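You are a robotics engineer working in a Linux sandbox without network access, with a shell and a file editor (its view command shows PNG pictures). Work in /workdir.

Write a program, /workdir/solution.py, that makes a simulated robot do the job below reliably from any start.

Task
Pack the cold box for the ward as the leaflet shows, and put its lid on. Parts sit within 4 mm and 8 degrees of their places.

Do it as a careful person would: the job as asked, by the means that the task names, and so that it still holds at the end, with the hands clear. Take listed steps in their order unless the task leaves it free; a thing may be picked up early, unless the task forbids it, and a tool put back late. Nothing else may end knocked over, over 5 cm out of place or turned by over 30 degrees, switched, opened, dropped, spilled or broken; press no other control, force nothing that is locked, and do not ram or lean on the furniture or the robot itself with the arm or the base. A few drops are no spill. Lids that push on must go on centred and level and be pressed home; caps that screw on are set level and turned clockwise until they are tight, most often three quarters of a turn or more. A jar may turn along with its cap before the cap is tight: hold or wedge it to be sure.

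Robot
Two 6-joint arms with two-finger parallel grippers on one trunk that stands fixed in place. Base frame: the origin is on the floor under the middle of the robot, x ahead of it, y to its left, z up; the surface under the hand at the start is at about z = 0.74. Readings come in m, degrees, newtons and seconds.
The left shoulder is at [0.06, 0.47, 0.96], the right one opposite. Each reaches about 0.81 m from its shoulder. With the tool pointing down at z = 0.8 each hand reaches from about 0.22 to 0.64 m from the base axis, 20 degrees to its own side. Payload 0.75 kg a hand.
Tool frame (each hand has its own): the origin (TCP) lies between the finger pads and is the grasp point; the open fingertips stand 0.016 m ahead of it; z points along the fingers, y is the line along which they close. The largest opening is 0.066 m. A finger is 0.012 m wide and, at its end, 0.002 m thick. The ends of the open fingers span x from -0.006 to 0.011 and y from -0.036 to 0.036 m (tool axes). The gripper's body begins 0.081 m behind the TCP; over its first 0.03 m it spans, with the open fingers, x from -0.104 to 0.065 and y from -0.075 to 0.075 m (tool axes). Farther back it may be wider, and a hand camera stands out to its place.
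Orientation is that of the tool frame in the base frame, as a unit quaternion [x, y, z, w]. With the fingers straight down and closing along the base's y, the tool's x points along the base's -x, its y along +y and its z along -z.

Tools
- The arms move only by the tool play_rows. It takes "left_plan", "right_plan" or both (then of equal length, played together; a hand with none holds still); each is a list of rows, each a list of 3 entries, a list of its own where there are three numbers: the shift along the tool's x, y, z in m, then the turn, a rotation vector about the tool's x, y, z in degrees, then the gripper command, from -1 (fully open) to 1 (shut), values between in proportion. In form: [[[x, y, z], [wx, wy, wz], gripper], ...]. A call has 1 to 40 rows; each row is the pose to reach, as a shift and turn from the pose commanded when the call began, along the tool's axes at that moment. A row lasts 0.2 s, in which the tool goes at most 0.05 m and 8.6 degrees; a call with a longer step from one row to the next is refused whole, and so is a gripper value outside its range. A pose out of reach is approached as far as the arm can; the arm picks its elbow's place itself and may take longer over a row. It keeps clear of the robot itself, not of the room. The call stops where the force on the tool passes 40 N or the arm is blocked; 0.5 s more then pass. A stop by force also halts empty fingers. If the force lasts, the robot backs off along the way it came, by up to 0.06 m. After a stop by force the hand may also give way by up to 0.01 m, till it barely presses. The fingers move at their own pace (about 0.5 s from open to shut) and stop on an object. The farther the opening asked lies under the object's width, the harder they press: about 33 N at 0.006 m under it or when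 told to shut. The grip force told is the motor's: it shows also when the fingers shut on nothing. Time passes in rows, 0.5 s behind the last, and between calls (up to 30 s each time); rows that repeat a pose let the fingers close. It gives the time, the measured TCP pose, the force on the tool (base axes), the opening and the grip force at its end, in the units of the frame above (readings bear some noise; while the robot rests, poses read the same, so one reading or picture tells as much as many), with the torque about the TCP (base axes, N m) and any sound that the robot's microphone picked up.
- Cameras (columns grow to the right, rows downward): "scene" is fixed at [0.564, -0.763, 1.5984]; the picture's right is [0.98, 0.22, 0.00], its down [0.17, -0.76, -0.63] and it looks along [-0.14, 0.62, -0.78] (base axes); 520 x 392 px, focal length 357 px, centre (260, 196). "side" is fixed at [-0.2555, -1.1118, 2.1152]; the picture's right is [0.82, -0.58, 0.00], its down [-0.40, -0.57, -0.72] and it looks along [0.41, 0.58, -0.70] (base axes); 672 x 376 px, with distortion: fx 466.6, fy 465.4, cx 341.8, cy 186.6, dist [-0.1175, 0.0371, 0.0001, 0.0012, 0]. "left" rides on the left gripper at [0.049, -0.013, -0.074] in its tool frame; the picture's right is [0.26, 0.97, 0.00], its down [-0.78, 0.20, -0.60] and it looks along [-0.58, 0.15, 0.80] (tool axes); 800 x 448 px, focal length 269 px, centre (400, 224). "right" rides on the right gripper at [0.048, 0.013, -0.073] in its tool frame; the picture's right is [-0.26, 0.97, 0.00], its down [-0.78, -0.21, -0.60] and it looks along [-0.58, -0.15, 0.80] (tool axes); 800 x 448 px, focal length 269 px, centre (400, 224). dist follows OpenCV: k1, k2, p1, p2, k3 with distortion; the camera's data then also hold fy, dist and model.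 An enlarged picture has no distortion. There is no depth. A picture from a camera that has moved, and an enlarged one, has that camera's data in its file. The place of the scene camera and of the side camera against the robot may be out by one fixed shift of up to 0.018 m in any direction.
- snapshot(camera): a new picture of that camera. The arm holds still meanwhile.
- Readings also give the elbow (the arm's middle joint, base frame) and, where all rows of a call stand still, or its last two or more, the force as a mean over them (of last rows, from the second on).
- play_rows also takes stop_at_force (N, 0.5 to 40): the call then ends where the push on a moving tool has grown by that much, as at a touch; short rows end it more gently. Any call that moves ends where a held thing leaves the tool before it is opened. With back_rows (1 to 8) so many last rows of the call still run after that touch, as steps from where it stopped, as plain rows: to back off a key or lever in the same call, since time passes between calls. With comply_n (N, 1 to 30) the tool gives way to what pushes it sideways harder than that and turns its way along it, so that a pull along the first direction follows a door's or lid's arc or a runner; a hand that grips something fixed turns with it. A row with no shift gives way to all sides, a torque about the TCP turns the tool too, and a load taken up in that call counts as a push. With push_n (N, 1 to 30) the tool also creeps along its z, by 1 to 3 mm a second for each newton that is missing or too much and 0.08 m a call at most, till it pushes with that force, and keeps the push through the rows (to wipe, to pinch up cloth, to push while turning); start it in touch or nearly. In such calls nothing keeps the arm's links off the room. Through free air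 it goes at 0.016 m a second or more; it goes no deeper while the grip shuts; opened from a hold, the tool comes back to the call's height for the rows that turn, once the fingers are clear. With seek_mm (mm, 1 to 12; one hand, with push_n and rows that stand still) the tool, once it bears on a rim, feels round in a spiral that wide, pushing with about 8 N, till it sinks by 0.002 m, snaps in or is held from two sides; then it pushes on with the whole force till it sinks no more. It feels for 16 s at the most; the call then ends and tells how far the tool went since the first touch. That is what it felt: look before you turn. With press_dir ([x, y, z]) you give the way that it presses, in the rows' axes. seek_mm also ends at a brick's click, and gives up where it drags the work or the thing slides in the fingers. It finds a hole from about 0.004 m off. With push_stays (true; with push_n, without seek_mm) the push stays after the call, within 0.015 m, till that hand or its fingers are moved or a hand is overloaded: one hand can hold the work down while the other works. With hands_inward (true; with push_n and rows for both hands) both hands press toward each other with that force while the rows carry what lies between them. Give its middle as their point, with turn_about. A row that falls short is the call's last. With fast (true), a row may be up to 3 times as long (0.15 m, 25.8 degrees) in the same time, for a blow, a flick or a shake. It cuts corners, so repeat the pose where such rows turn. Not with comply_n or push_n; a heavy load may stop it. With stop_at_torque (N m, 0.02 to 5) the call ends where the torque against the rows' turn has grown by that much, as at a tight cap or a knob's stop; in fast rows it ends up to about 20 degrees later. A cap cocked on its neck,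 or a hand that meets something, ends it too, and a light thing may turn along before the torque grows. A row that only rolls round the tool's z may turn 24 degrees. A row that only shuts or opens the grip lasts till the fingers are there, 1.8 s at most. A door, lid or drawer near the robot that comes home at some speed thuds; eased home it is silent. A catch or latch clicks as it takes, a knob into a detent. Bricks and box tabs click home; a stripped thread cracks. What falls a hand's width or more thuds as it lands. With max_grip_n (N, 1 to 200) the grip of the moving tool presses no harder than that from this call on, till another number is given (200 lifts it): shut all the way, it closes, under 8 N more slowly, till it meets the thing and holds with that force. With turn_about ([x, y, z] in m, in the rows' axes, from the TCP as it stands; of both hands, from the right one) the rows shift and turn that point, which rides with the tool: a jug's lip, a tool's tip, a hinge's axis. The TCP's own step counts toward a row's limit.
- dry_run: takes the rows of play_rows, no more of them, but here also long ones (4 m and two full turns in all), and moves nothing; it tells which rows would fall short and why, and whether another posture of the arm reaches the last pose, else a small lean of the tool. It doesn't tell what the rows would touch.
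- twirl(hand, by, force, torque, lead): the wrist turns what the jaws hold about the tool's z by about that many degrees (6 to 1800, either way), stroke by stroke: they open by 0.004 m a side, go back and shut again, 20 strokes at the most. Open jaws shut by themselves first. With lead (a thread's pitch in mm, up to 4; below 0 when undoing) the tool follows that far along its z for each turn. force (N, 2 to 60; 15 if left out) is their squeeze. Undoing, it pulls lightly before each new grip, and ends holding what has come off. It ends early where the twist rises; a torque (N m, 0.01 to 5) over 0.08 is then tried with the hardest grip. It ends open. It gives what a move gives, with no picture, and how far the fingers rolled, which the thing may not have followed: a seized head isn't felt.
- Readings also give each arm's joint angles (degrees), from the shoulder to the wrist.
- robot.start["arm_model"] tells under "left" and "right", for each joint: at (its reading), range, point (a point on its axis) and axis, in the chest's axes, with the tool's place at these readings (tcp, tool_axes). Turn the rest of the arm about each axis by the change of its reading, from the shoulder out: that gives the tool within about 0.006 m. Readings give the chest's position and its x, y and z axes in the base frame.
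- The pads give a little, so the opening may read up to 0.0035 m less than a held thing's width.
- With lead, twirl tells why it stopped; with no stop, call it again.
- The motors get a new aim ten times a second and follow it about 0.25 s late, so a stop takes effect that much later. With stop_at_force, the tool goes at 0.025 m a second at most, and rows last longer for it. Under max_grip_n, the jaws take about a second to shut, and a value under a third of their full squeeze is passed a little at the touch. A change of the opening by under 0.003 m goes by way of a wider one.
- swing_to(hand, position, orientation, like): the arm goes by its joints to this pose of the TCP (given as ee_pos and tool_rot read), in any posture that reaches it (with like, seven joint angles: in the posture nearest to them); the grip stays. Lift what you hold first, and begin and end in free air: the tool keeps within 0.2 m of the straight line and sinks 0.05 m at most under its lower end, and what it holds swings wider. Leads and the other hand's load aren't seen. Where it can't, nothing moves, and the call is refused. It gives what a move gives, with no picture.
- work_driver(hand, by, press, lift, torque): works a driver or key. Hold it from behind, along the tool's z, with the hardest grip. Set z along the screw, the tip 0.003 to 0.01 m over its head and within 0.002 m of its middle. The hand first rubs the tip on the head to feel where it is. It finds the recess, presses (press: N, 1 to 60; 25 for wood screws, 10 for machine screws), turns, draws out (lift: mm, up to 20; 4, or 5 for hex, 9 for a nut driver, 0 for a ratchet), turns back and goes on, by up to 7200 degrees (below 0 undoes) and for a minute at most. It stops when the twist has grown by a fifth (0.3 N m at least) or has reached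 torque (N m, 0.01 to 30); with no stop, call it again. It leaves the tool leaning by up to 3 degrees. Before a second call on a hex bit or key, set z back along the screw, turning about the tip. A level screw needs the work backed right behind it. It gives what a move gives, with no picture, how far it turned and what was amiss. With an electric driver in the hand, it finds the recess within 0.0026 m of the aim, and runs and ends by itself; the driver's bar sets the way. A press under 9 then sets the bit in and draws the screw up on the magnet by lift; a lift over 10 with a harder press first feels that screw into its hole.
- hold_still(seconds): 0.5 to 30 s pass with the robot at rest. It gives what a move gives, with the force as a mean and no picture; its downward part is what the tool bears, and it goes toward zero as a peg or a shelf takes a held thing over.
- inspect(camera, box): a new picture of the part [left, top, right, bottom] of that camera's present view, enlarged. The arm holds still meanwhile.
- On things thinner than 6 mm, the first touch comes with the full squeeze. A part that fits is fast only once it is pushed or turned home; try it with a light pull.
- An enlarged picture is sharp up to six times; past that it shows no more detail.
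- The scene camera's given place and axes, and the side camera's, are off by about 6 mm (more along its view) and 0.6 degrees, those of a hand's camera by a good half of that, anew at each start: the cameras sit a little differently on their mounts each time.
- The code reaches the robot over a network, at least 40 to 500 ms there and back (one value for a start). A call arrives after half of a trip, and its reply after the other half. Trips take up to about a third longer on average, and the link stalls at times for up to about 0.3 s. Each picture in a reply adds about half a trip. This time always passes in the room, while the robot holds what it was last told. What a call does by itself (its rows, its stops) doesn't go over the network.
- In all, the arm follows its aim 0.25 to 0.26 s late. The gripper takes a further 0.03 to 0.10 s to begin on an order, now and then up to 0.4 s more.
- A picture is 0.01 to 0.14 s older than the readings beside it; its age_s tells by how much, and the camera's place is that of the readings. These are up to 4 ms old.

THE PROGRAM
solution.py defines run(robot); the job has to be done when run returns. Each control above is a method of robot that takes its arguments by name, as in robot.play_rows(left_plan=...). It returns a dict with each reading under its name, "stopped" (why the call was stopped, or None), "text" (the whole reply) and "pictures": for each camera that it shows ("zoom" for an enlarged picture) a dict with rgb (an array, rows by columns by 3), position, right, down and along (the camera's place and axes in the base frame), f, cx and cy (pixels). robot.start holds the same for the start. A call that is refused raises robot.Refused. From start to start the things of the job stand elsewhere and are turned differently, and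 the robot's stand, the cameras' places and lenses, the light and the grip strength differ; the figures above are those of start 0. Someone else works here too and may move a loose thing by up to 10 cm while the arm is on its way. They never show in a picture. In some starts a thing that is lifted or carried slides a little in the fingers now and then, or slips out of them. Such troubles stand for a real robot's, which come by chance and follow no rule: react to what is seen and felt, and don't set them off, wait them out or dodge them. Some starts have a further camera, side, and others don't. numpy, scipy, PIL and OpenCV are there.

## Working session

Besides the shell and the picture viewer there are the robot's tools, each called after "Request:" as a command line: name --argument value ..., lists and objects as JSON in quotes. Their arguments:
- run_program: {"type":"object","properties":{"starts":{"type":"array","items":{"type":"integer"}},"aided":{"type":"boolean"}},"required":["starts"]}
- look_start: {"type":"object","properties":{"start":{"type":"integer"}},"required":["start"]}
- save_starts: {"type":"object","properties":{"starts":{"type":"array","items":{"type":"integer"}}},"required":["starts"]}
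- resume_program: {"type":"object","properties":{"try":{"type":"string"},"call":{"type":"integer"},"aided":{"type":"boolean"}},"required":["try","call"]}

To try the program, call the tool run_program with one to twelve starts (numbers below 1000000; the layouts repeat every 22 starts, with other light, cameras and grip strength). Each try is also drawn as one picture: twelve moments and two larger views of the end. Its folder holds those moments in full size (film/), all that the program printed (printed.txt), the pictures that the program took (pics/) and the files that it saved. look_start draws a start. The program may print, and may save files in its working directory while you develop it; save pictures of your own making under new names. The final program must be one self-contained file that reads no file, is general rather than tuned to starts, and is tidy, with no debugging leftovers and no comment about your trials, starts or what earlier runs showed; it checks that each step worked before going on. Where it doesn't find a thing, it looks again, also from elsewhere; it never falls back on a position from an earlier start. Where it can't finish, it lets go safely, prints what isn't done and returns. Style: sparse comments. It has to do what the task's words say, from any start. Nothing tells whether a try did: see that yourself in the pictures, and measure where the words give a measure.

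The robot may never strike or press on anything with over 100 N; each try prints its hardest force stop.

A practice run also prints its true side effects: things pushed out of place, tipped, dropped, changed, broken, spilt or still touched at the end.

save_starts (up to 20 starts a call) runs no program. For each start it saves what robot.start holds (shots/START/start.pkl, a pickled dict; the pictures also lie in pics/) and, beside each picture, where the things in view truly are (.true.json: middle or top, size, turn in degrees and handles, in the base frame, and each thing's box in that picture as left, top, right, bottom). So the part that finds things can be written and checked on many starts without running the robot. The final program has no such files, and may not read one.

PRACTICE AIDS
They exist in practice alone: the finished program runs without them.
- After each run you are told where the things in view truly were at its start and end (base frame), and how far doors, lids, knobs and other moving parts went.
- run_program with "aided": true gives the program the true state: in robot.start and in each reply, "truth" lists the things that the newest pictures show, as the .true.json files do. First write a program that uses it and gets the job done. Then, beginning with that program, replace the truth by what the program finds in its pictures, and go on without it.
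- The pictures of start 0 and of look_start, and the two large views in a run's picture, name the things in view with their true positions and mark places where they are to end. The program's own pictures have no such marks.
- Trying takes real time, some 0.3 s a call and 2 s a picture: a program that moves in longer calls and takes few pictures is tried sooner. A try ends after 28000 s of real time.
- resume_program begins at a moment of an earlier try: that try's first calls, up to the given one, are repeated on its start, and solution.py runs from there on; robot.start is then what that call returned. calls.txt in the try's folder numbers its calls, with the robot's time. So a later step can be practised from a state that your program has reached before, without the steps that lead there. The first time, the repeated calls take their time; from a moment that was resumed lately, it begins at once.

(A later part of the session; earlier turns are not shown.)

```bash
cd /workdir && cat src/b_vision.py src/c_parts.py
```

```text
# ---------------------------------------------------------------- pictures

# Each colour is a stretch in the plane of log(R/G) and log(B/G), with its width.
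COLOURS = {
    "blue": ((-0.12, 0.29), (-0.62, 0.52), 0.065),
    "cyan": ((-0.30, 0.10), (-0.72, 0.22), 0.035),
    "board": ((-0.19, 0.15), (-0.33, 0.21), 0.035),
    "yellow": ((0.1, -0.48), (0.26, -2.2), 0.09),
    "orange": ((0.27, -0.28), (0.67, -1.05), 0.11),
    "grey": ((-0.02, 0.02), (0.05, -0.04), 0.07),
}
BRIGHT = ("cyan", "yellow", "orange")
SHADES = {"foam": (0.0, 0.8), "dark": (0.0, 0.58), "black": (0.0, 0.42), "white": (0.55, 9.0)}


def chroma(rgb):
    L = np.log(rgb + 6.0)
    return L[..., 0] - L[..., 1], L[..., 2] - L[..., 1]


def white_point(rgb):
    """Tint and brightness of the grey surfaces in a picture."""
    x = rgb[::4, ::4].reshape(-1, 3).astype(np.float32)
    c = np.stack(chroma(x), 1)
    ok = (x.max(1) > 90) & (x.max(1) < 245) & (np.abs(c).max(1) < 0.25)
    if ok.sum() < 50:
        return np.array([0.0, -0.05, 150.0])
    return np.append(np.median(c[ok], 0), np.median(x[ok, 1]))


class View:
    def __init__(self, pic, T=None, white=None, blockers=()):
        self.rgb = np.asarray(pic["rgb"], np.float32)
        self.f, self.c = pic["f"], np.array([pic["cx"], pic["cy"]]) - 0.5
        self.T = camera_pose(pic) if T is None else T
        self.white = white_point(self.rgb) if white is None else white
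        self.blockers = list(blockers)
        self.size = np.array(self.rgb.shape[1::-1])
        self.smooth = cv2.GaussianBlur(self.rgb, (0, 0), 0.7)
        self.maps = {}

    @property
    def eye(self):
        return self.T[:3, 3]

    def project(self, P):
        Q = (np.asarray(P) - self.eye) @ self.T[:3, :3]
        return self.c + self.f * Q[..., :2] / np.maximum(Q[..., 2:], 1e-3)

    def depth(self, P):
        return (np.asarray(P) - self.eye) @ self.T[:3, 2]

    def rays(self, uv):
        d = (np.asarray(uv, float) - self.c) / self.f
        return np.concatenate([d, np.ones_like(d[..., :1])], -1) @ self.T[:3, :3].T

    def on_plane(self, uv, z):
        d = self.rays(uv)
        return self.eye + d * (z - self.eye[2]) / np.minimum(d[..., 2:], -1e-3)

    def inside(self, P, margin=3):
        uv = self.project(P)
        return (self.depth(P) > 0.02) & ((uv > margin) & (uv < self.size - 1 - margin)).all(-1)

    def sees(self, P, others=()):
        return self.inside(P) & ~hidden(self.eye, P, self.blockers + list(others))

    def likeness(self, rgb, name):
        """How much pixels look like one of the colours named, allowing for channels that are burnt out."""
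        out = [self.nearness(rgb, n) for n in name.split("|")]
        out += [self.nearness(rgb * (1 + np.clip(rgb - 225, 0, 25) / 80), n) for n in name.split("|") if n in BRIGHT]
        return np.max(out, 0)

    def nearness(self, rgb, name):
        u, v = chroma(rgb)
        if name == "glossy cyan":
            u, v = u - self.white[0], v - self.white[1]
            return np.clip((-u - 1.6 * v - 0.035 - 2 / (rgb[..., 1] + 6)) / 0.06, 0, 1) * (v > -0.06) * (u < -0.08)
        a, b, width = COLOURS.get(name, COLOURS["grey"])
        u, v, du, dv = u - self.white[0] - a[0], v - self.white[1] - a[1], b[0] - a[0], b[1] - a[1]
        t = np.clip((u * du + v * dv) / (du * du + dv * dv), 0, 1)
        light = rgb.max(-1) / self.white[2]
        if name in SHADES:
            width = width + 3.0 / (rgb[..., 1] + 6)
        p = np.exp(-((u - t * du) ** 2 + (v - t * dv) ** 2) / (2 * width ** 2))
        lo, hi = SHADES.get(name, (0.2, 9.0))
        return p * np.clip((light - lo) / 0.1 + 1, 0, 1) * np.clip((hi - light) / 0.1, 0, 1)

    def colour(self, name):
        if name not in self.maps:
            self.maps[name] = self.likeness(self.smooth, name).astype(np.float32)
        return self.maps[name]

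    def share(self, name, P, least=0.3):
        """The share of the points at which the picture has this colour."""
        return (sample(self.colour(name), self.project(P)) > least).mean()


def camera_pose(pic):
    U, _, V = np.linalg.svd(np.stack([pic["right"], pic["down"], pic["along"]], 1))
    return pose(pic["position"], U @ V)


def sample(image, uv):
    uv = np.asarray(uv, np.float32)
    flat = uv.reshape(-1, uv.shape[-2], 2)
    out = cv2.remap(image, flat, None, cv2.INTER_LINEAR, borderMode=cv2.BORDER_REPLICATE)
    return out.reshape(uv.shape[:-1] + image.shape[2:])


# ---------------------------------------------------------------- fitting shapes to edges

class Edge:
    """The outline of a convex part, or a closed curve on a face (counter-clockwise about its normal)."""

    def __init__(self, points, inner, outer=None, normal=None, line=False, shade=0, extra=False, keep=None, glossy=False):
        self.points, self.inner, self.outer = np.asarray(points, float), inner, outer
        self.normal = None if normal is None else np.broadcast_to(np.asarray(normal, float), self.points.shape)
        self.line, self.shade, self.extra, self.keep, self.glossy = line, shade, extra, keep, glossy

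    def samples(self, view, T, spacing):
        """Points in the part's frame, their pixels and the outward normals in the picture."""
        order = np.arange(len(self.points))
        if self.normal is None:
            order = order[view.depth(xf(T, self.points)) > 0.005]
            if len(order) < 3:
                return np.zeros((0, 3)), np.zeros((0, 2)), np.zeros((0, 2))
            order = order[cv2.convexHull(view.project(xf(T, self.points[order])).astype(np.float32), returnPoints=False).ravel()[::-1]]
        A, source = subdivided(self.points[order])
        W, after = xf(T, A), np.roll(np.arange(len(A)), -1)
        uv, front = view.project(W), view.depth(W) > 0.005
        shown = np.clip(uv, 0, view.size)
        run = np.concatenate([[0], np.cumsum(norm(shown[after] - shown, axis=1) * (front & front[after]))])
        count = int(np.clip(run[-1] / spacing, 12, 220))
        s = (np.arange(count) + 0.5) * run[-1] / count
        k = np.clip(np.searchsorted(run, s) - 1, 0, len(A) - 1)
        P = A[k] + ((s - run[k]) / np.maximum(run[k + 1] - run[k], 1e-9))[:, None] * (A[after[k]] - A[k])
        d, sight = unit(uv[after[k]] - uv[k]), unit(xf(inv(T), view.eye) - P)
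        ok = front[k] & front[after[k]] & (self.keep is None or self.keep(P, sight))
        if self.normal is not None:
            ok &= (sight * self.normal[source[k]]).sum(1) > 0.15
        return P[ok], view.project(xf(T, P[ok])), np.stack([-d[ok, 1], d[ok, 0]], 1)


class Shape:
    def __init__(self, edges, solids, centre):
        self.edges, self.solids, self.centre = edges, solids, np.asarray(centre, float)


def find_steps(view, edge, uv, n, reach):
    """Offset along each normal at which the picture shows this edge, how clearly, and whether its colour spills over."""
    s = np.arange(-reach - 4, reach + 5.0)
    far = sample(view.smooth, uv[:, None] + np.arange(-reach - 4, reach + 15.0)[:, None] * n[:, None])
    C, spill = far[:, :len(s)], np.zeros(len(uv), bool)
    u, v = chroma(C)
    if edge.line:
        peak = cv2.GaussianBlur((C[..., 0] + C[..., 1]) / 2 - C[..., 2], (0, 0), 1.2, sigmaY=1e-3)[:, 3:-3]
        strength = np.maximum(peak[:, 1:-1], 0)
        score = np.clip(strength / 30, 0, 1) * np.clip((view.white[1] - v[:, 4:-4]) / 0.3, 0, 1)
    else:
        peak = norm(C[:, 4:-2] - C[:, 2:-4], axis=2)
        strength = peak[:, 1:-1]
        like = view.likeness(far if edge.glossy else C, edge.inner)
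        score = 1.0
        if edge.glossy:
            gain = np.cumsum(1.4 * like - 0.4, 1)
            ahead = np.max([gain[:, 6 + k:len(s) - 2 + k] for k in range(13)], 0) - gain[:, 6:len(s) - 2]
            score, spill, like = np.exp(-ahead / 1.5), like[:, reach + 7:reach + 10].mean(1) > 0.5, like[:, :len(s)]
        score = score * np.maximum(like[:, 2:-6], like[:, 1:-7])
        if edge.outer:
            score = score * view.likeness(C[:, 7:-1], edge.outer)
        elif not edge.shade:
            score = score * (1 - 0.9 * np.minimum(like[:, 8:], like[:, 6:-2]))
        if edge.shade:
            grey = C.mean(2)
            score = score * np.clip(edge.shade * (grey[:, 2:-6] - grey[:, 6:-2]) / (0.1 * grey[:, 4:-4] + 4), 0, 1)
        else:
            score = score * np.sqrt(np.clip(strength / (0.25 * C[:, 4:-4].mean(2) + 8), 0, 1))
        if edge.inner not in SHADES:
            strength = strength * np.hypot(u[:, 5:-3] - u[:, 3:-5], v[:, 5:-3] - v[:, 3:-5])
    a, b, c = peak[:, :-2], peak[:, 1:-1], peak[:, 2:]
    score = score * ((b >= a) & (b > c))
    rank = score * np.sqrt(strength) * np.exp(-0.5 * (s[4:-4] / (0.9 * reach)) ** 2)
    i, j = np.arange(len(uv)), rank.argmax(1)
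    a, b, c = a[i, j], b[i, j], c[i, j]
    return s[4 + j] + np.clip(0.5 * (a - c) / np.minimum(a - 2 * b + c, -1e-6), -1, 1), score[i, j], spill


def measure(view, shape, T, reach, others=(), spacing=4):
    """Visible edge points of a shape, where the picture shows them, their normals and weights."""
    solids = moved(T, shape.solids, -0.0017) + list(others)
    out = []
    for edge in shape.edges:
        P, uv, n = edge.samples(view, T, spacing)
        ok = view.sees(xf(T, P), solids)
        if ok.any():
            P, uv, n = P[ok], uv[ok], n[ok]
            offset, score, spill = find_steps(view, edge, uv, n, reach)
            if edge.glossy and edge.extra:
                score = score * (np.abs(unit(view.eye - xf(T, P)) @ T[:3, 0]) > 0.16)
            ok = (score > 0.2) | spill | (not edge.extra)
            out.append((P[ok], (uv + offset[:, None] * n)[ok], n[ok], 1.0 * (score[ok] > 0.2)))
    if not out:
        return np.zeros((0, 3)), np.zeros((0, 2)), np.zeros((0, 2)), np.zeros(0)
    return tuple(np.concatenate(x) for x in zip(*out))


class Fit:
    def __init__(self, T, count, total, info):
        self.T, self.count, self.total, self.info = T, count, total, info
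        self.share = count / max(total, 1)
        self.merit = count * self.share ** 2

    def good(self, share=0.5, count=25):
        return self.share >= share and self.count >= count


def spread(shift, height, tilt, yaw):
    """Information matrix of a pose that is known within so many m and degrees."""
    return np.diag(1 / np.array([shift, shift, height, *np.radians([tilt, tilt, yaw])]) ** 2)


def fit(views, shape, T, info, others=(), doubt=0.008, prior=None):
    """Pose of a shape that suits its edges in the views and a prior belief; T may be off by doubt."""
    prior = T if prior is None else prior
    widest = max(doubt * v.f / max(v.depth(xf(T, shape.centre)), 0.05) for v in views)
    for reach in [r for r in (40, 27, 18, 12, 8) if r < 1.25 * widest] + [5, 3, 3]:
        found = [(v,) + measure(v, shape, T, reach, others) for v in views]
        for _ in range(4):
            centre = xf(T, shape.centre)
            e = np.concatenate([centre - xf(prior, shape.centre), logm(T[:3, :3] @ prior[:3, :3].T)])
            H, g, count, total = info.copy(), -info @ e, 0, 0
            for view, P, target, n, w in found:
                W = xf(T, P)
                uv = view.project(W)
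                r = (n * (target - uv)).sum(1)
                dz = -(n * (uv - view.c)).sum(1, keepdims=True)
                G = np.hstack([n * view.f, dz]) @ view.T[:3, :3].T / view.depth(W)[:, None]
                J = np.hstack([G, np.cross(W - centre, G)])
                k = w / (1 + (r / (0.3 * reach)) ** 2) ** 2 / (0.5 * reach) ** 2
                H, g = H + (J.T * k) @ J, g + J.T @ (k * r)
                count, total = count + int(((np.abs(r) < 1.3) & (w > 0)).sum()), total + len(r)
            d = np.linalg.solve(H, g)
            R = expm(d[3:]) @ T[:3, :3]
            T = pose(centre + d[:3] - R @ shape.centre, R)
    return Fit(T, count, total, H - info)


# ---------------------------------------------------------------- the hand and the parts

DOWN = rot("y", 180)
PAD_X = 0.002
TIPS = np.array([(-0.0045, 0, 0.015), (0.0095, 0, 0.015)])
BODY = [corners((-0.033, -0.077, -0.102), (0.033, 0.077, -0.074)),
        corners((0.03, -0.036, -0.115), (0.067, 0.036, -0.066)),
        corners((-0.104, -0.026, -0.138), (-0.033, 0.026, -0.092)),
        corners((-0.036, -0.036, -0.24), (0.036, 0.036, -0.1))]
BODY_POINTS = np.vstack([lattice(C, n) for C, n in zip(BODY, [(4, 9, 2), (3, 4, 3), (4, 3, 3), (3, 3, 5)])])
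HAND_BALLS = [(0, 0, -0.01), (0, 0, -0.15), (0.045, 0, -0.09), (-0.078, 0, -0.115)] + [(0, y, z) for y in (-0.05, 0, 0.05) for z in (-0.05, -0.09)]
WEDGE = np.array([p for x0, x1 in ((-0.021, -0.001), (0.018, 0.0086)) for y0, y1 in ((0.003, -0.0008), (0.0235, 0.0006))
                  for p in ((x0, y0, -0.037), (x1, y1, 0.0145))])
KNUCKLE = corners((-0.027, 0.003, -0.078), (0.022, 0.0265, -0.036))
LUMP = np.array([(0.018 + x, y, z - 0.049) for x, z, _ in ring(0.0115, 0, 8) for y in (0.004, 0.0265)])
FINGER_POINTS = np.vstack([lattice(WEDGE, (4, 2, 9)), TIPS, TIPS - (0, 0, 0.004), lattice(KNUCKLE, (4, 3, 3)), LUMP])


def both_fingers(P, opening):
    return [(P + [0, opening / 2, 0]) * [1, side, 1] for side in (1, -1)]


HAND_CORNERS = np.vstack(BODY[:3] + both_fingers(TIPS, 0.066))


def finger_solids(opening):
    return [planes(P) for C in (WEDGE, KNUCKLE, LUMP) for P in both_fingers(C, opening)]


def hand_points(opening):
    return np.vstack(both_fingers(FINGER_POINTS, opening) + [BODY_POINTS])


def fingertips(opening):
    edges = [Edge(P, "black", keep=lambda P, _: P[:, 2] > -0.012) for P in both_fingers(np.array(
        [(x, y, 0.014) for x in (-0.00095, 0.0086) for y in (-0.00075, 0.00045)]
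        + [(-0.0124, 0.0022, -0.02), (0.0141, 0.0022, -0.02), (-0.015, 0.0161, -0.02), (0.0151, 0.0161, -0.02)]), opening)]
    return Shape(edges, [], (0, 0, 0))


class Kind(Shape):
    """A part's looks and bulk, and how it is held. Its frame has the origin in the middle of its foot."""

    def __init__(self, name, count, edges, slabs, markers, paint, turns, spots, lowest, pitches, lying=None):
        self.slabs = np.array([s + (0.0,) * (7 - len(s)) for s in slabs])
        outlines = [prism(*s, n=3) for s in self.slabs]
        self.points = np.unique(np.vstack(outlines).round(4), axis=0)
        self.foot = self.points[self.points[:, 2] == 0]
        self.height, self.radius = self.points[:, 2].max(), norm(self.points[:, :2], axis=1).max()
        self.skin = np.vstack([lattice(corners(P.min(0), P.max(0)), 2 + (np.ptp(P, axis=0) / 0.02).astype(int)) for P in outlines])
        super().__init__(edges, [planes(P) for P in outlines], (0, 0, 0.7 * self.height))
        self.name, self.count, self.markers, self.paint, self.turns = name, count, markers.split(), paint, turns
        self.rests = [np.eye(4)] + ([] if lying is None else [lying @ pose((0, 0, -self.height / 2))])
        self.widths = np.array([width for _, width in spots])
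        self.pitches, self.round = np.asarray(pitches, float), len(spots) > 16
        G = np.array([T for T, _ in spots])[:, None] @ DOWN @ rot("y", -self.pitches) @ pose((-PAD_X, 0, -0.005))
        lift = np.maximum(lowest - xf(G, TIPS)[..., 2].min(-1), 0) - np.interp(np.abs(self.pitches), (105, 112, 127, 135), (0, 0.02, 0.023, 0.029))
        way = np.where(np.abs(self.pitches[:, None]) < 40, G[..., :3, 2], UP)
        self.grasps = shifted(G, way * lift[..., None] / way[..., 2:])
        usable = [[distance(xf(g, hand_points(w + 0.012)), self.slabs).min() > 0.001 for g in row]
                  for row, w in zip(self.grasps, self.widths)]
        self.effort = np.where(usable, (G[..., 2, 1] / 0.09) ** 2, np.inf)

    def levelled(self, T):
        """The nearest pose in which the part rests on level ground."""
        up = T[2, :3]
        down = unit(up * [1, 1, 0]) if self.turns > 2 and abs(up[2]) < 0.7 else np.sign(up) * (np.abs(up) == np.abs(up).max())
        return turned(T, self.centre, down, UP)

    def squared(self, hold, point):
        """A pose in the hand after the pads have centred the part at this point of it."""
        across = hold[1, :3]
        hold = turned(hold, point, unit(across * [1, 1, 0] if self.round else np.rint(across * [1, 1, 0])), np.array([0.0, 1, 0]))
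        return shifted(hold, xf(hold, point) * [0, -1, 0])


def around(z, width, step):
    return [(at(0, 0, z, a), width) for a in range(0, 360, step)]


def outward(n=40):
    return ring(1.0, 0.0, n)


TILTS, ALL_TILTS = np.arange(-52.5, 53, 7.5), np.arange(-135, 136, 7.5)
RIM, FLOOR, RIBS, FOAM, SOCKET, PLUG = 0.1, 0.016, 0.068, 0.0298, 0.022, 0.008
HOLES, SLOT = [(0.03, 0.03), (-0.03, 0.03), (-0.03, -0.03)], (0.03, -0.03)
SHELL = np.vstack([subdivided(rounded(0.106, 0.076, 0.014, z))[0] for z in (0, RIM)])
PACK_BODY = filleted(0.0098, 0.057, 0, 0.0566, 0.005, 0.0046)
LOGGER_BODY = filleted(0.015, 0.006, 0, 0.06, 0.0029, 0.0022)
FOAM_BODY = prism(0.0625, 0.0585, 0, FOAM, 0.0078)
POST = np.vstack([drum(0.0079, FOAM, 0.0705), ring(0.0064, 0.072)])
PACK_CAP = np.vstack([drum(0.0084, 0.0566, 0.0715), ring(0.0074, 0.0725)])
VIAL_CAP = np.vstack([drum(0.011, 0.055, 0.0573), ring(0.0103, 0.058)])
HANDLE = np.vstack([prism(0.0358, 0.0083, 0.0435, 0.0455), prism(0.0353, 0.0078, 0.045, 0.046),
                    prism(0.0342, 0.0065, 0.0222, 0.04)])


def clear_of_label(P, sight):
    """Seen along its wall, the edge of the label would pass for the wall's foot."""
    return (P[:, 2] > 0.002) | (P[:, 1] > -0.07) | (np.abs(sight[:, 1]) > 0.3)


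def insert_edges(faint):
    return ([Edge(rounded(0.01924, 0.0086, 0.0024, 0.03, *SLOT), "yellow", None, UP, line=True),
             Edge(FOAM_BODY, "foam", extra=faint), Edge(POST, "white", "foam", extra=faint)]
            + [Edge(ring(0.016, FOAM, 40, *xy), "foam", "foam", UP, shade=-1, extra=faint) for xy in HOLES])


BOX = Kind(
    "cold box", 1,
    [Edge(SHELL, "blue", keep=clear_of_label), Edge(rounded(0.0921, 0.0622, 0.0002, RIM)[::-1], "blue", "grey", UP)],
    [(0.008, 0.062, 0, RIM, 0, x, 0) for x in (-0.098, 0.098)] + [(0.092, 0.008, 0, RIM, 0, 0, y) for y in (-0.068, 0.068)]
    + [(0.008, 0.008, 0, RIM, 0.008, x, y) for x in (-0.096, 0.096) for y in (-0.066, 0.066)] + [(0.09, 0.06, 0, FLOOR)],
    "blue", [(SHELL, 1), (rounded(0.092, 0.062, 0.001, RIM), 0)], 2,
    [(at(x, y, 0.086, a), 0.016) for x in (-0.04, 0, 0.04) for y in (-0.068, 0.068) for a in (0, 180)]
    + [(at(x, 0, 0.086, a), 0.016) for x in (-0.098, 0.098) for a in (90, 270)], 0.076, np.arange(-30, 31, 7.5))
PACK = Kind(
    "cool pack", 2,
    [Edge(PACK_BODY, "glossy cyan", keep=lambda P, _: P[:, 2] > 0.045, glossy=True),
     Edge(PACK_BODY, "glossy cyan", keep=lambda P, _: P[:, 2] <= 0.045, glossy=True, extra=True),
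     Edge(PACK_CAP, "grey", "glossy cyan|board", extra=True)]
    + [Edge(PACK_CAP, "grey", "grey", shade=s, extra=True) for s in (1, -1)],
    [(0.0099, 0.057, 0, 0.0566, 0.005), (0.0084, 0.0084, 0.0566, 0.074, 0.0084)],
    "cyan", [(PACK_BODY, 1), (PACK_CAP, 0)], 2, around(0.066, 0.0168, 15), 0.0585, np.arange(-90, 91, 7.5),
    pose((0, 0, 0.01)) @ rot("y", 90))
INSERT = Kind(
    "vial insert", 1, insert_edges(False),
    [(0.0625, 0.0585, 0, FOAM, 0.0078), (0.0079, 0.0079, FOAM, 0.072, 0.0079)],
    "dark foam", [(FOAM_BODY, 1), (POST, 0), (rounded(0.02, 0.012, 0.002, FOAM, 0.03, -0.034), 0)], 1,
    around(0.057, 0.0158, 15), 0.04, TILTS)
VIAL = Kind(
    "vial", 3,
    [Edge(VIAL_CAP, "orange"), Edge(ring(0.0151, 0.0262), "orange", "grey", outward(), extra=True),
     Edge(ring(0.0151, 0.0363)[::-1], "orange", "grey", outward()[::-1], extra=True)],
    [(0.015, 0.015, 0, 0.042, 0.015), (0.0103, 0.0103, 0.042, 0.058, 0.0103)],
    "orange", [(drum(0.015, 0, 0.026), 0), (drum(0.015, 0.026, 0.036), 1), (drum(0.015, 0.036, 0.042), 0), (VIAL_CAP, 1)], 24,
    around(0.036, 0.03, 15), SOCKET + 0.003, ALL_TILTS, pose((0, 0, 0.015)) @ rot("y", 90))
LOGGER = Kind(
    "logger", 1, [Edge(LOGGER_BODY, "yellow")], [(0.015, 0.006, 0, 0.06, 0.0029)], "yellow", [(LOGGER_BODY, 1)], 2,
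    [(at(0, 0, 0.046, a), 0.03 if a % 180 else 0.012) for a in range(0, 360, 90)], SOCKET + 0.008, ALL_TILTS,
    pose((0, 0, 0.006)) @ rot("x", -90))
LID = Kind(
    "lid", 1,
    [Edge(rounded(0.106, 0.076, 0.014, 0.0222), "white", None, UP, shade=1), Edge(HANDLE, "blue"),
     Edge(prism(0.106, 0.076, 0.0085, 0.0222, 0.014), "grey", "board|blue", extra=True)],
    [(0.106, 0.076, PLUG, 0.0222, 0.014), (0.0342, 0.0065, 0.0222, 0.046), (0.088, 0.058, 0, PLUG)],
    "blue", [(HANDLE, 1)], 2, [(T @ rot("x", a), w) for T, w in around(0.035, 0.014, 180) for a in (0, -7, 7, -14, 14)], 0.026, np.arange(-37.5, 38, 7.5))
PACKED_INSERT = Shape(insert_edges(True), INSERT.solids, INSERT.centre)
KINDS = [BOX, LID, INSERT, PACK, VIAL, LOGGER]
TOPS = {PACK: ("glossy cyan", lattice(corners((-0.004, -0.048, 0.0566), (0.004, 0.048, 0.0566)), (2, 12, 1))),
        VIAL: ("orange", ring(0.007, 0.058, 12)), LOGGER: ("yellow", lattice(corners((-0.011, -0.003, 0.06), (0.011, 0.003, 0.06)), (6, 2, 1)))}
DISPLAY = np.array([[(x, 0, z) for x in np.linspace(-0.008, 0.008, 5) for z in heights] for heights in ((0.042, 0.051), (0.009, 0.036))])


class Part:
    def __init__(self, kind, T):
        self.kind, self.T = kind, T
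        self.seat = self.in_box = self.seen = None
        self.misses = np.zeros(kind.effort.shape)

    @property
    def centre(self):
        return xf(self.T, (0, 0, self.kind.height / 2))

    def solids(self, grow=0.0):
        return moved(self.T, self.kind.solids, grow)


# ---------------------------------------------------------------- finding parts

def in_work_area(P):
    return (P[..., 0] > 0.2) & (P[..., 0] < 0.8) & (np.abs(P[..., 1]) < 0.8)


def open_pixels(view, z, others):
    """Where the picture shows the work area at this height with nothing known in front of it."""
    w, h = view.size // 5
    uv = (np.stack(np.meshgrid(np.arange(w), np.arange(h)), -1).reshape(-1, 2) + 0.5) * view.size / (w, h) - 0.5
    P = view.on_plane(uv, z)
    ok = in_work_area(P)
    ok[ok] = ~hidden(view.eye, P[ok], view.blockers + list(others))
    return cv2.resize(ok.reshape(h, w).astype(np.float32), tuple(view.size), interpolation=cv2.INTER_LINEAR) > 0.9


def match(view, kind, signed, poses):
    """Slides each pose till its painted silhouette covers the kind's colour; gives (score, pose), best first."""
    uv = np.vstack([view.project(xf(T, P)) for T in poses[::2] for P, _ in kind.paint])
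    middle, half = (uv.min(0) + uv.max(0)) / 2, min(np.ptp(uv, axis=0).max() / 2, 500)
    k = min(1.0, 20 / half)
    n, slide = int(2 * half * k) + 10, int(0.7 * half * k) + 2
    origin = middle * k - n / 2
    small = cv2.resize(signed, None, fx=k, fy=k, interpolation=cv2.INTER_AREA)
    shift = np.c_[np.eye(2), slide - origin - (k - 1) / 2]
    window = cv2.warpAffine(small, shift, (n + 2 * slide,) * 2)
    out = []
    for T in poses:
        paint = np.zeros((n, n), np.uint8)
        for P, value in kind.paint[::1 if xf(inv(T), view.eye)[2] > 0.03 else -1]:
            outline = np.clip(view.project(xf(T, P)) * k - origin, -500, 500)
            cv2.fillConvexPoly(paint, cv2.convexHull((outline * 16).astype(np.int32)), value, shift=4)
        template = 2.0 * paint.astype(np.float32) - cv2.dilate(paint, np.ones((7, 7)))
        scores = cv2.matchTemplate(window, template, cv2.TM_CCORR) / max(np.abs(template).sum(), 1)
        _, score, _, place = cv2.minMaxLoc(scores)
        c = xf(T, kind.centre)
        out.append((score, shifted(T, view.on_plane(view.project(c) + (np.array(place) - slide) / k, c[2]) - c)))
    return sorted(out, key=lambda x: -x[0])


def blobs(view, kind, others, z):
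    """Patches of a kind's colour that are about its size: where they are, and a map that is positive on them."""
    free = open_pixels(view, z - 0.01, others)
    size = np.prod(np.sort(np.ptp(next(P for P, value in kind.paint if value), axis=0))[1:])
    for marker in kind.markers:
        signed = (2 * view.colour(marker) - 1) * free
        mask = cv2.morphologyEx((signed > 0).astype(np.uint8), cv2.MORPH_CLOSE, np.ones((3, 3)))
        _, _, stats, centres = cv2.connectedComponentsWithStats(mask)
        for i in 1 + np.argsort(-stats[1:, 4])[:10]:
            p = view.on_plane(centres[i], z)
            if stats[i, 4] >= 25 and 0.08 < stats[i, 4] * (view.depth(p) / view.f) ** 2 / size < 6:
                yield p, signed


def spot(view, kind, others=(), level=TABLE + 0.003, tilt=2.5):
    """Fits of the parts of one kind that a picture shows, apart from the solids known."""
    info, found = spread(0.02, 0.002 * tilt, tilt, 10), []
    for p, signed in blobs(view, kind, others, level + kind.height / 2):
        if any(norm(xf(F.T, kind.centre) - p) < kind.radius + 0.02 for F in found):
            continue
        for _ in range(3 if kind is BOX else 1):
            poses = [at(p[0], p[1], level, yaw) @ rest for rest in kind.rests
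                     for yaw in range(0, 360 // (kind.turns if rest is kind.rests[0] else 1), 15)]
            guesses = match(view, kind, signed, poses)
            p = guesses[0][1][:3, 3]
        tried, fits = [], []
        for score, T in guesses:
            if score > max(0.25, guesses[0][0] - 0.2) and len(tried) < 4 and all(gap(T, U)[1] > 40 for U in tried):
                tried.append(T)
                fits.append(fit([view], kind, T, info, others, 0.003 + 0.15 * kind.radius))
        fits = [F for F in fits if F.good(0.55, 8 + kind.radius * view.f / view.depth(p) / 3)]
        if fits:
            found.append(max(fits, key=lambda F: F.merit))
    return found
```

```bash
cd /workdir && cat src/d_arm.py
```

```text
# ---------------------------------------------------------------- the arms

UPPER, FOREARM, HAND = np.array([0.06, 0.0, 0.3]), 0.3, 0.1998
BEND = np.degrees(np.arctan2(UPPER[0], UPPER[2]))
JOINTS = "zyyzyz"
LONGEST = 0.602
PLATE = (0.157, 0.82)

# What may differ between the read and the true arm: joint zeros, give under load, and the hand's seat.
DOUBTS = np.array([0.7, 1.0, 1.0, 3.0, 3.0, 3.0] + [1.0, 1.0, 1.5, 1.5] + [0.004] * 3 + [0.008] * 3)

# How far a held part may have slid and swung, where the search for it begins, and the trust in what it finds.
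LOAD_DOUBTS = [(0.0008, 0.5, 0.004, [0], 1.0), (0.002, 1.5, 0.007, [0], 0.9), (0.008, 10, 0.014, [0, -12, 12, -27, 27], 0.7)]


class Stuck(Exception):
    pass


class Slipped(Exception):
    pass


def links(shoulder, q):
    """Frames behind each joint, and the tool's."""
    T, out = pose(shoulder), []
    for i, step in enumerate([(0, 0, 0), UPPER, (0, 0, 0), (0, 0, FOREARM), (0, 0, 0), (0, 0, HAND)]):
        T = T @ rot(JOINTS[i], q[..., i])
        out.append(T)
        T = T @ pose(step)
    return out + [T]


def joints(shoulder, T):
    """Joint angles for tool poses, drawn in where they lie too far out, and how far that is."""
    w = T[..., :3, 3] - HAND * T[..., :3, 2] - shoulder
    r, z, a = np.hypot(w[..., 0], w[..., 1]), w[..., 2], norm(UPPER)
    short = np.maximum(r - np.sqrt(np.maximum(LONGEST ** 2 - z * z, 0.01)), 0)
    r = r - short
    e = np.arccos(np.clip((r * r + z * z - a * a - FOREARM ** 2) / (2 * a * FOREARM), -1, 1))
    lean = np.arctan2(r, z) - np.arctan2(FOREARM * np.sin(e), a + FOREARM * np.cos(e))
    turn, lean, e = np.degrees([np.arctan2(w[..., 1], w[..., 0]), lean, e])
    M = rot("y", -lean - e) @ rot("z", -turn) @ T
    wrist = np.degrees([np.arctan2(M[..., 1, 2], M[..., 0, 2]), np.arccos(np.clip(M[..., 2, 2], -1, 1)),
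                        np.arctan2(M[..., 2, 1], -M[..., 2, 0])])
    return np.stack([turn, lean - BEND, e + BEND, *wrist], -1), short


def strain(q, short):
    """How awkward postures are; infinite where they will not do."""
    lean, elbow, roll, pitch, spin = q[..., 1], q[..., 2], np.abs(q[..., 3]), q[..., 4], np.abs(q[..., 5])
    cost = ((np.maximum(55 - elbow, 0) / 18) ** 2 + (np.maximum(42 - pitch, 0) / 14) ** 2 + (roll / 70) ** 2
            + (spin / 200) ** 2 + (np.maximum(spin - 145, 0) / 15) ** 2 + (np.maximum(pitch - 105, 0) / 10) ** 2
            + (np.maximum(lean - 60, 0) / 4) ** 2 + (np.maximum(40 - elbow, 0) / 6) ** 2)
    fine = ((short == 0) & (np.abs(q[..., 0]) < 115) & (lean < 74) & (elbow < 141) & (roll < 130)
            & (pitch > 14) & (pitch < 120) & (spin < 166))
    return np.where(fine, cost, np.inf)


def off_plate(T):
    """How far the hand keeps from the front and top of the robot's own base plate."""
    return norm(np.maximum(xf(T, HAND_CORNERS)[..., ::2] - PLATE, 0), axis=-1).min(-1)


def loads(q):
    """Gravity's lever on shoulder, elbow, forearm and wrist, about 1 at the most."""
    s1, s2 = np.sin(np.radians(q[..., 1] + BEND)), np.sin(np.radians(q[..., 1] + q[..., 2]))
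    c2, (_, _, _, s3, s4, _), (_, _, _, c3, c4, _) = (np.cos(np.radians(q[..., 1] + q[..., 2])),
                                                     np.moveaxis(np.sin(np.radians(q)), -1, 0), np.moveaxis(np.cos(np.radians(q)), -1, 0))
    out = s2 * c4 + c2 * c3 * s4
    return np.stack([0.62 * s1 + 0.42 * s2 + 0.07 * out, 0.9 * s2 + 0.15 * out, -s2 * s3 * s4, s2 * c3 * c4 + c2 * s4], -1)


def ease(n):
    t = np.arange(1, n + 1) / n
    return t * t * (3 - 2 * t)


class Arm:
    def __init__(self, robot, side):
        start = robot.start
        self.robot, self.side, self.sign = robot, side, 1 if side == "left" else -1
        self.shoulder = np.add(start["chest position"], start["arm_model"][side]["point"][1])
        self.errors = np.zeros(len(DOUBTS))
        self.held = self.hold = self.hold_seen = self.pinch = None
        self.read(start)
        self.aperture = self.opening
        self.given_mount = inv(self.nominal(self.q)) @ camera_pose(start["pictures"][side])
        self.mount = self.given_mount
        self.lens = View(start["pictures"][side])
        self.home = self.solve(self.station(0.34, 0.5, 1.02, -90, -10))[0]
        self.play = np.zeros(6)
        self.aim = self.nominal(self.order(self.q, self.play))

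    def nominal(self, q):
        return links(self.shoulder, q)[-1]

    def station(self, x, y, z, yaw, pitch):
        """A tool pose given for the left arm, mirrored for the right."""
        return at(x, y * self.sign, z, yaw * self.sign) @ DOWN @ rot("y", -pitch)

    def body(self, q=None):
        """Centres of balls of about 0.03 m that fill the forearm and the hand."""
        frames = links(self.shoulder, self.q if q is None else q)
        forearm = [(0, 0, z) for z in np.arange(0, FOREARM + 0.01, 0.05)]
        return np.concatenate([xf(frames[2], forearm), xf(frames[-1], HAND_BALLS)], -2)

    def read(self, reply):
        T = pose(reply[self.side + "_ee_pos"], Rotation.from_quat(reply[self.side + "_tool_rot"]).as_matrix())
        self.settle(T)
        self.opening = reply[self.side + "_grip_width"]

    def settle(self, T):
        q, short = joints(self.shoulder, T)
        self.q, self.overreach = q, T[:3, 3] - self.nominal(q)[:3, 3]

    def flex(self, q):
        out = self.errors[:6] + 0 * q
        out[..., 1:5] += self.errors[6:10] * loads(q)
        return out

    @property
    def seat(self):
        return pose(self.errors[10:13], expm(self.errors[13:16]))

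    def true(self, q):
        return self.nominal(q + self.flex(q)) @ self.seat

    @property
    def tool(self):
        return shifted(self.true(self.q), self.overreach)

    def solve(self, T):
        """Joint readings at which the tool truly has these poses, and by how much they are out of reach."""
        bent, short = joints(self.shoulder, T @ inv(self.seat))
        return bent - self.flex(bent - self.flex(bent)), short

    def strain(self, T):
        room = off_plate(T)
        return np.where(room < 0.032, np.inf, strain(*self.solve(T)) + (np.maximum(0.055 - room, 0) / 0.015) ** 2)

    def friction(self, q):
        """Sag and dead band of each joint, in degrees."""
        load = loads(q)[..., :1]
        return load * [0, 1.45, 0, 0, 0, 0] + [0, 0, 0.45, 0, 0, 0], load * [0, 0.9, 0, 0, 0, 0] + [0.19, 0, 0.29, 0.05, 0.04, 0.13]

    def order(self, q, play):
        sag, band = self.friction(q)
        return q - sag + band * play

    def send(self, poses, **options):
        D = inv(self.aim) @ np.array(poses)
        turns = Rotation.from_matrix(D[:, :3, :3]).as_rotvec(degrees=True)
        grip = float(np.clip(1 - self.aperture / 0.033, -1, 1))
        rows = [[d[:3, 3].tolist(), w.tolist(), grip] for d, w in zip(D, turns)]
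        reply = self.robot.play_rows(**{self.side + "_plan": rows}, **options)
        self.read(reply)
        self.aim = poses[-1]
        if reply["stopped"] or options:
            self.forget_aim()
        if self.held is not None and self.aperture == 0 and self.opening < 0.005:
            raise Slipped
        return reply

    def forget_aim(self):
        self.play = np.zeros(6)
        self.aim = self.nominal(self.order(self.q, self.play))

    def follow(self, path, touching=False):
        """Goes through these joint readings, leading each joint by its dead band. False if stopped on the way."""
        before, last, play, poses = self.q, self.q, self.play, [self.aim]
        for q in path:
            play = np.clip(play + (q - last) / 0.08, -1, 1)
            T, last, A = self.nominal(self.order(q, play)), q, poses[-1]
            n = int(max(np.divide(gap(A, T), (0.048, 8.3)))) + 1
            poses += [blend(A, T, (k + 1) / n) for k in range(n)]
        poses = poses[1:]
        while poses:
            n = next((k for k, T in enumerate(poses[:40]) if gap(T, self.aim)[1] > 170), 40)
            if self.send(poses[:n])["stopped"]:
                return False
            poses = poses[n:]
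        self.play = play
        if not touching:
            sag, band = self.friction(self.q)
            left = np.clip((self.order(last, play) - self.q + sag) / band, -1, 1)
            self.play = np.where(((self.q - before) * play > 0.3) & (np.abs(play) == 1), play, left)
            self.aim = self.nominal(self.order(self.q, self.play))
        return True

    def line(self, goal, step=0.012, touching=False, lead=1.0):
        """A straight line of the true tool, at about this many m a row; all but the height is done after a share lead of it."""
        start = self.tool
        t = ease(int(max(np.divide(gap(start, goal), (step, 250 * step)))) + 2)
        poses = np.array([blend(start, goal, min(s / lead, 1)) for s in t])
        poses[:, 2, 3] = start[2, 3] + t * (goal[2, 3] - start[2, 3])
        return self.trace(poses, touching)

    def trace(self, poses, touching=False):
        return self.follow(np.unwrap(np.vstack([self.q, self.solve(poses)[0]]), period=360, axis=0)[1:], touching)

    def relax(self):
        """Takes the command back to where the arm has come to rest, so that it no longer presses."""
        A, B = self.aim, self.nominal(self.order(self.q, 0))
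        n = int(max(np.divide(gap(A, B), (0.01, 4)))) + 1
        self.send([blend(A, B, t) for t in ease(n)])
        self.forget_aim()

    def press(self, force, seconds, **options):
        down = inv(self.nominal(self.q))[:3, :3] @ -UP
        return self.send([self.aim] * int(5 * seconds), push_n=force, press_dir=down.tolist(), **options)

    def reach(self, goal, within=0.001, step=0.012, tries=3, point=(0, 0, 0)):
        """Like line, with corrections till a point on the tool is where it should be."""
        for _ in range(tries):
            if not self.line(goal, step):
                return False
            if norm((xf(self.tool, point) - xf(goal, point)) * [1, 1, 0.5]) < within:
                break
        return True

    def swing(self, stations):
        """Goes by the joints through these postures."""
        Q = np.vstack([self.q, stations])
        fine = np.vstack([a + np.linspace(0, 1, 12, endpoint=False)[:, None] * (b - a) for a, b in zip(Q, Q[1:])] + [Q[-1]])
        T = self.nominal(fine)
        steps = [max(np.divide(gap(A, B), (0.042, 7.6))) for A, B in zip(T, T[1:])]
        run = np.concatenate([[0], np.cumsum(np.maximum(steps, np.abs(np.diff(fine, axis=0)).max(1) / 12) + 1e-9)])
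        n = int(run[-1]) + 4
        speed = np.cumsum(np.minimum(np.minimum(np.arange(1, n + 1) / 2, (np.arange(n, 0, -1) / 4) ** 1.5), 1))
        return self.follow(np.stack([np.interp(speed / speed[-1] * run[-1], run, x) for x in fine.T], 1))

    def grip(self, aperture):
        self.aperture = float(np.clip(aperture, 0, 0.066))
        self.send([self.aim] * 3)

    def solids(self, grow=0.0):
        return moved(self.tool, finger_solids(self.opening) + [planes(C) for C in BODY], grow)

    def picture(self):
        pic = self.robot.snapshot(camera=self.side)["pictures"][self.side]
        self.settle(camera_pose(pic) @ inv(self.given_mount))
        view = View(pic, self.tool @ self.mount)
        view.arm, view.q, view.opening = self, self.q, self.opening
        self.place(view)
        return view

    def would_see(self, q, points, solids):
        self.lens.q, self.lens.opening = q, self.opening
        self.place(self.lens)
        load = [] if self.held is None else moved(self.true(q) @ self.hold, self.held.kind.solids, 0.004)
        return self.lens.sees(points, solids + load)

    def place(self, view):
        """Sets a picture's pose by the present calibration."""
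        T = self.true(view.q)
        view.T, view.blockers = T @ self.mount, moved(T, finger_solids(view.opening), 0.002)

    def see_load(self, view, others):
        """Measures how the held part sits in the hand; False if the picture does not show it there."""
        kind, tool = self.held.kind, self.true(view.q)
        T = tool @ self.hold
        pinch, axes = xf(T, self.pinch), np.array([np.cross(tool[:3, 1], T[:3, 2]), tool[:3, 1], T[:3, 2]])
        lever = np.kron(np.eye(2), axes)
        lever[:3, 3:] = np.cross(pinch - xf(T, kind.centre), axes)
        best, most = None, 0
        for slide, swing, doubt, starts, trust in LOAD_DOUBTS[not self.hold_seen:]:
            doubts = [slide, 0.0006, slide, *np.radians([0.8, swing, 2 * swing if kind.round else 0.8])]
            info = lever.T @ np.diag(1 / np.square(doubts)) @ lever
            for angle in starts:
                swung = pose(pinch, expm(np.radians(angle) * axes[1])) @ pose(-pinch) @ T
                F = fit([view], kind, swung, info, others, doubt)
                pierced = distance(xf(inv(F.T) @ tool, hand_points(view.opening + 0.004)), kind.slabs).min() < -0.003
                if best is None or trust * F.merit > most and not pierced:
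                    best, most = F, trust * F.merit
            if best.share > 0.8 or best.total < 20:
                break
        if DEBUG: DEBUG("load", self, view, best)
        if best.good(0.6, 15) or best.good(0.45, 100):
            self.hold, self.hold_seen = inv(tool) @ best.T, True
            return True
        return best.total < 20

    def find_fingers(self, views):
        """Corrects the camera's mount by where its pictures show the fingertips."""
        seen = [View({"rgb": v.rgb, "f": v.f, "cx": v.c[0] + 0.5, "cy": v.c[1] + 0.5}, self.given_mount) for v in views]
        tips, info = fingertips(views[0].opening), spread(0.006, 0.006, 0.2, 0.2)
        for far in (0.008, 0.015):
            guesses = [fit(seen[:2], tips, pose(d), info, doubt=0.005, prior=np.eye(4))
                       for d in itertools.product((-far, 0, far), (-far, 0, far), (-0.6 * far, 0.6 * far))]
            F = fit(seen, tips, max(guesses, key=lambda F: F.merit).T, info, doubt=0.002, prior=np.eye(4))
            if DEBUG: DEBUG("fingers", F.count, F.share, F.T[:3, 3])
            if F.good(0.5, 40):
                self.mount = inv(F.T) @ self.given_mount
            if F.good(0.7, 40):
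                return


class Calibration:
    """Learns the arms' errors from pictures of the box, which stands level on the table."""

    def __init__(self, arms):
        self.arms, self.places, self.sightings = arms, [], []
        self.box_moved()

    def box_moved(self):
        self.fresh = True

    @property
    def box(self):
        x, y, yaw = self.places[-1]
        return at(x, y, TABLE, np.degrees(yaw))

    def add(self, view, F):
        if self.fresh:
            self.places.append(np.array([*F.T[:2, 3], np.radians(yaw_of(F.T))]))
            self.fresh = False
        k = len(self.places) - 1
        if any(s[0] is view.arm and s[2] == k and np.abs(s[1] - view.q).max() < 7 for s in self.sightings):
            return
        lever = np.eye(6)
        lever[:3, 3:] = np.cross(np.eye(3), view.eye - xf(F.T, BOX.centre)).T
        doubt = lever @ np.linalg.inv(F.info + spread(1, 1, 90, 90)) @ lever.T + np.linalg.inv(spread(0.0012, 0.0012, 0.3, 0.3))
        turn = 180 * (abs(wrap(yaw_of(F.T) - np.degrees(self.places[k][2]))) > 90)
        self.sightings.append((view.arm, view.q, k, rot("z", turn) @ inv(F.T) @ view.T, np.linalg.inv(np.linalg.cholesky(doubt))))
        self.solve()

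    def solve(self):
        m = len(DOUBTS)
        weights = np.concatenate([1 / DOUBTS ** 2] * 2 + [np.full(3 * len(self.places), 1e-3)])
        for step in range(4):
            H = np.diag(weights)
            g = -weights * np.concatenate([a.errors for a in self.arms] + [np.zeros(3 * len(self.places))])
            for arm, q, k, camera, whiten in self.sightings:
                frames = np.array(links(arm.shoulder, q + arm.flex(q)))
                tool, (x, y, yaw) = frames[-1] @ arm.seat, self.places[k]
                model, seen = tool @ arm.mount, at(x, y, TABLE, np.degrees(yaw)) @ camera
                p, R = model[:3, 3], tool[:3, :3].T
                axes = np.array([T[:3, "xyz".index(a)] for T, a in zip(frames, JOINTS)])
                own = np.radians(np.hstack([np.cross(axes, p - frames[:6, :3, 3]), axes]))
                own = np.vstack([own, own[1:5] * loads(q)[:, None], np.hstack([R, 0 * R]), np.hstack([np.cross(R, p - tool[:3, 3]), R])])
                J, i = np.zeros((6, len(H))), m * self.arms.index(arm)
                J[:, i:i + m] = own.T
                J[:, 2 * m + 3 * k:2 * m + 3 * k + 3] = -np.array([[1, 0, 0, 0, 0, 0], [0, 1, 0, 0, 0, 0], [y - p[1], p[0] - x, 0, 0, 0, 1]]).T
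                J, r = whiten @ J, whiten @ np.concatenate([seen[:3, 3] - p, logm(seen[:3, :3] @ model[:3, :3].T)])
                w = 1 / (1 + r @ r / 20) if step else 1.0
                H, g = H + w * J.T @ J, g + w * J.T @ r
            d = np.linalg.solve(H, g)
            for i, arm in enumerate(self.arms):
                arm.errors = arm.errors + d[m * i:m * i + m]
            self.places = list(np.array(self.places) + d[2 * m:].reshape(-1, 3))
```

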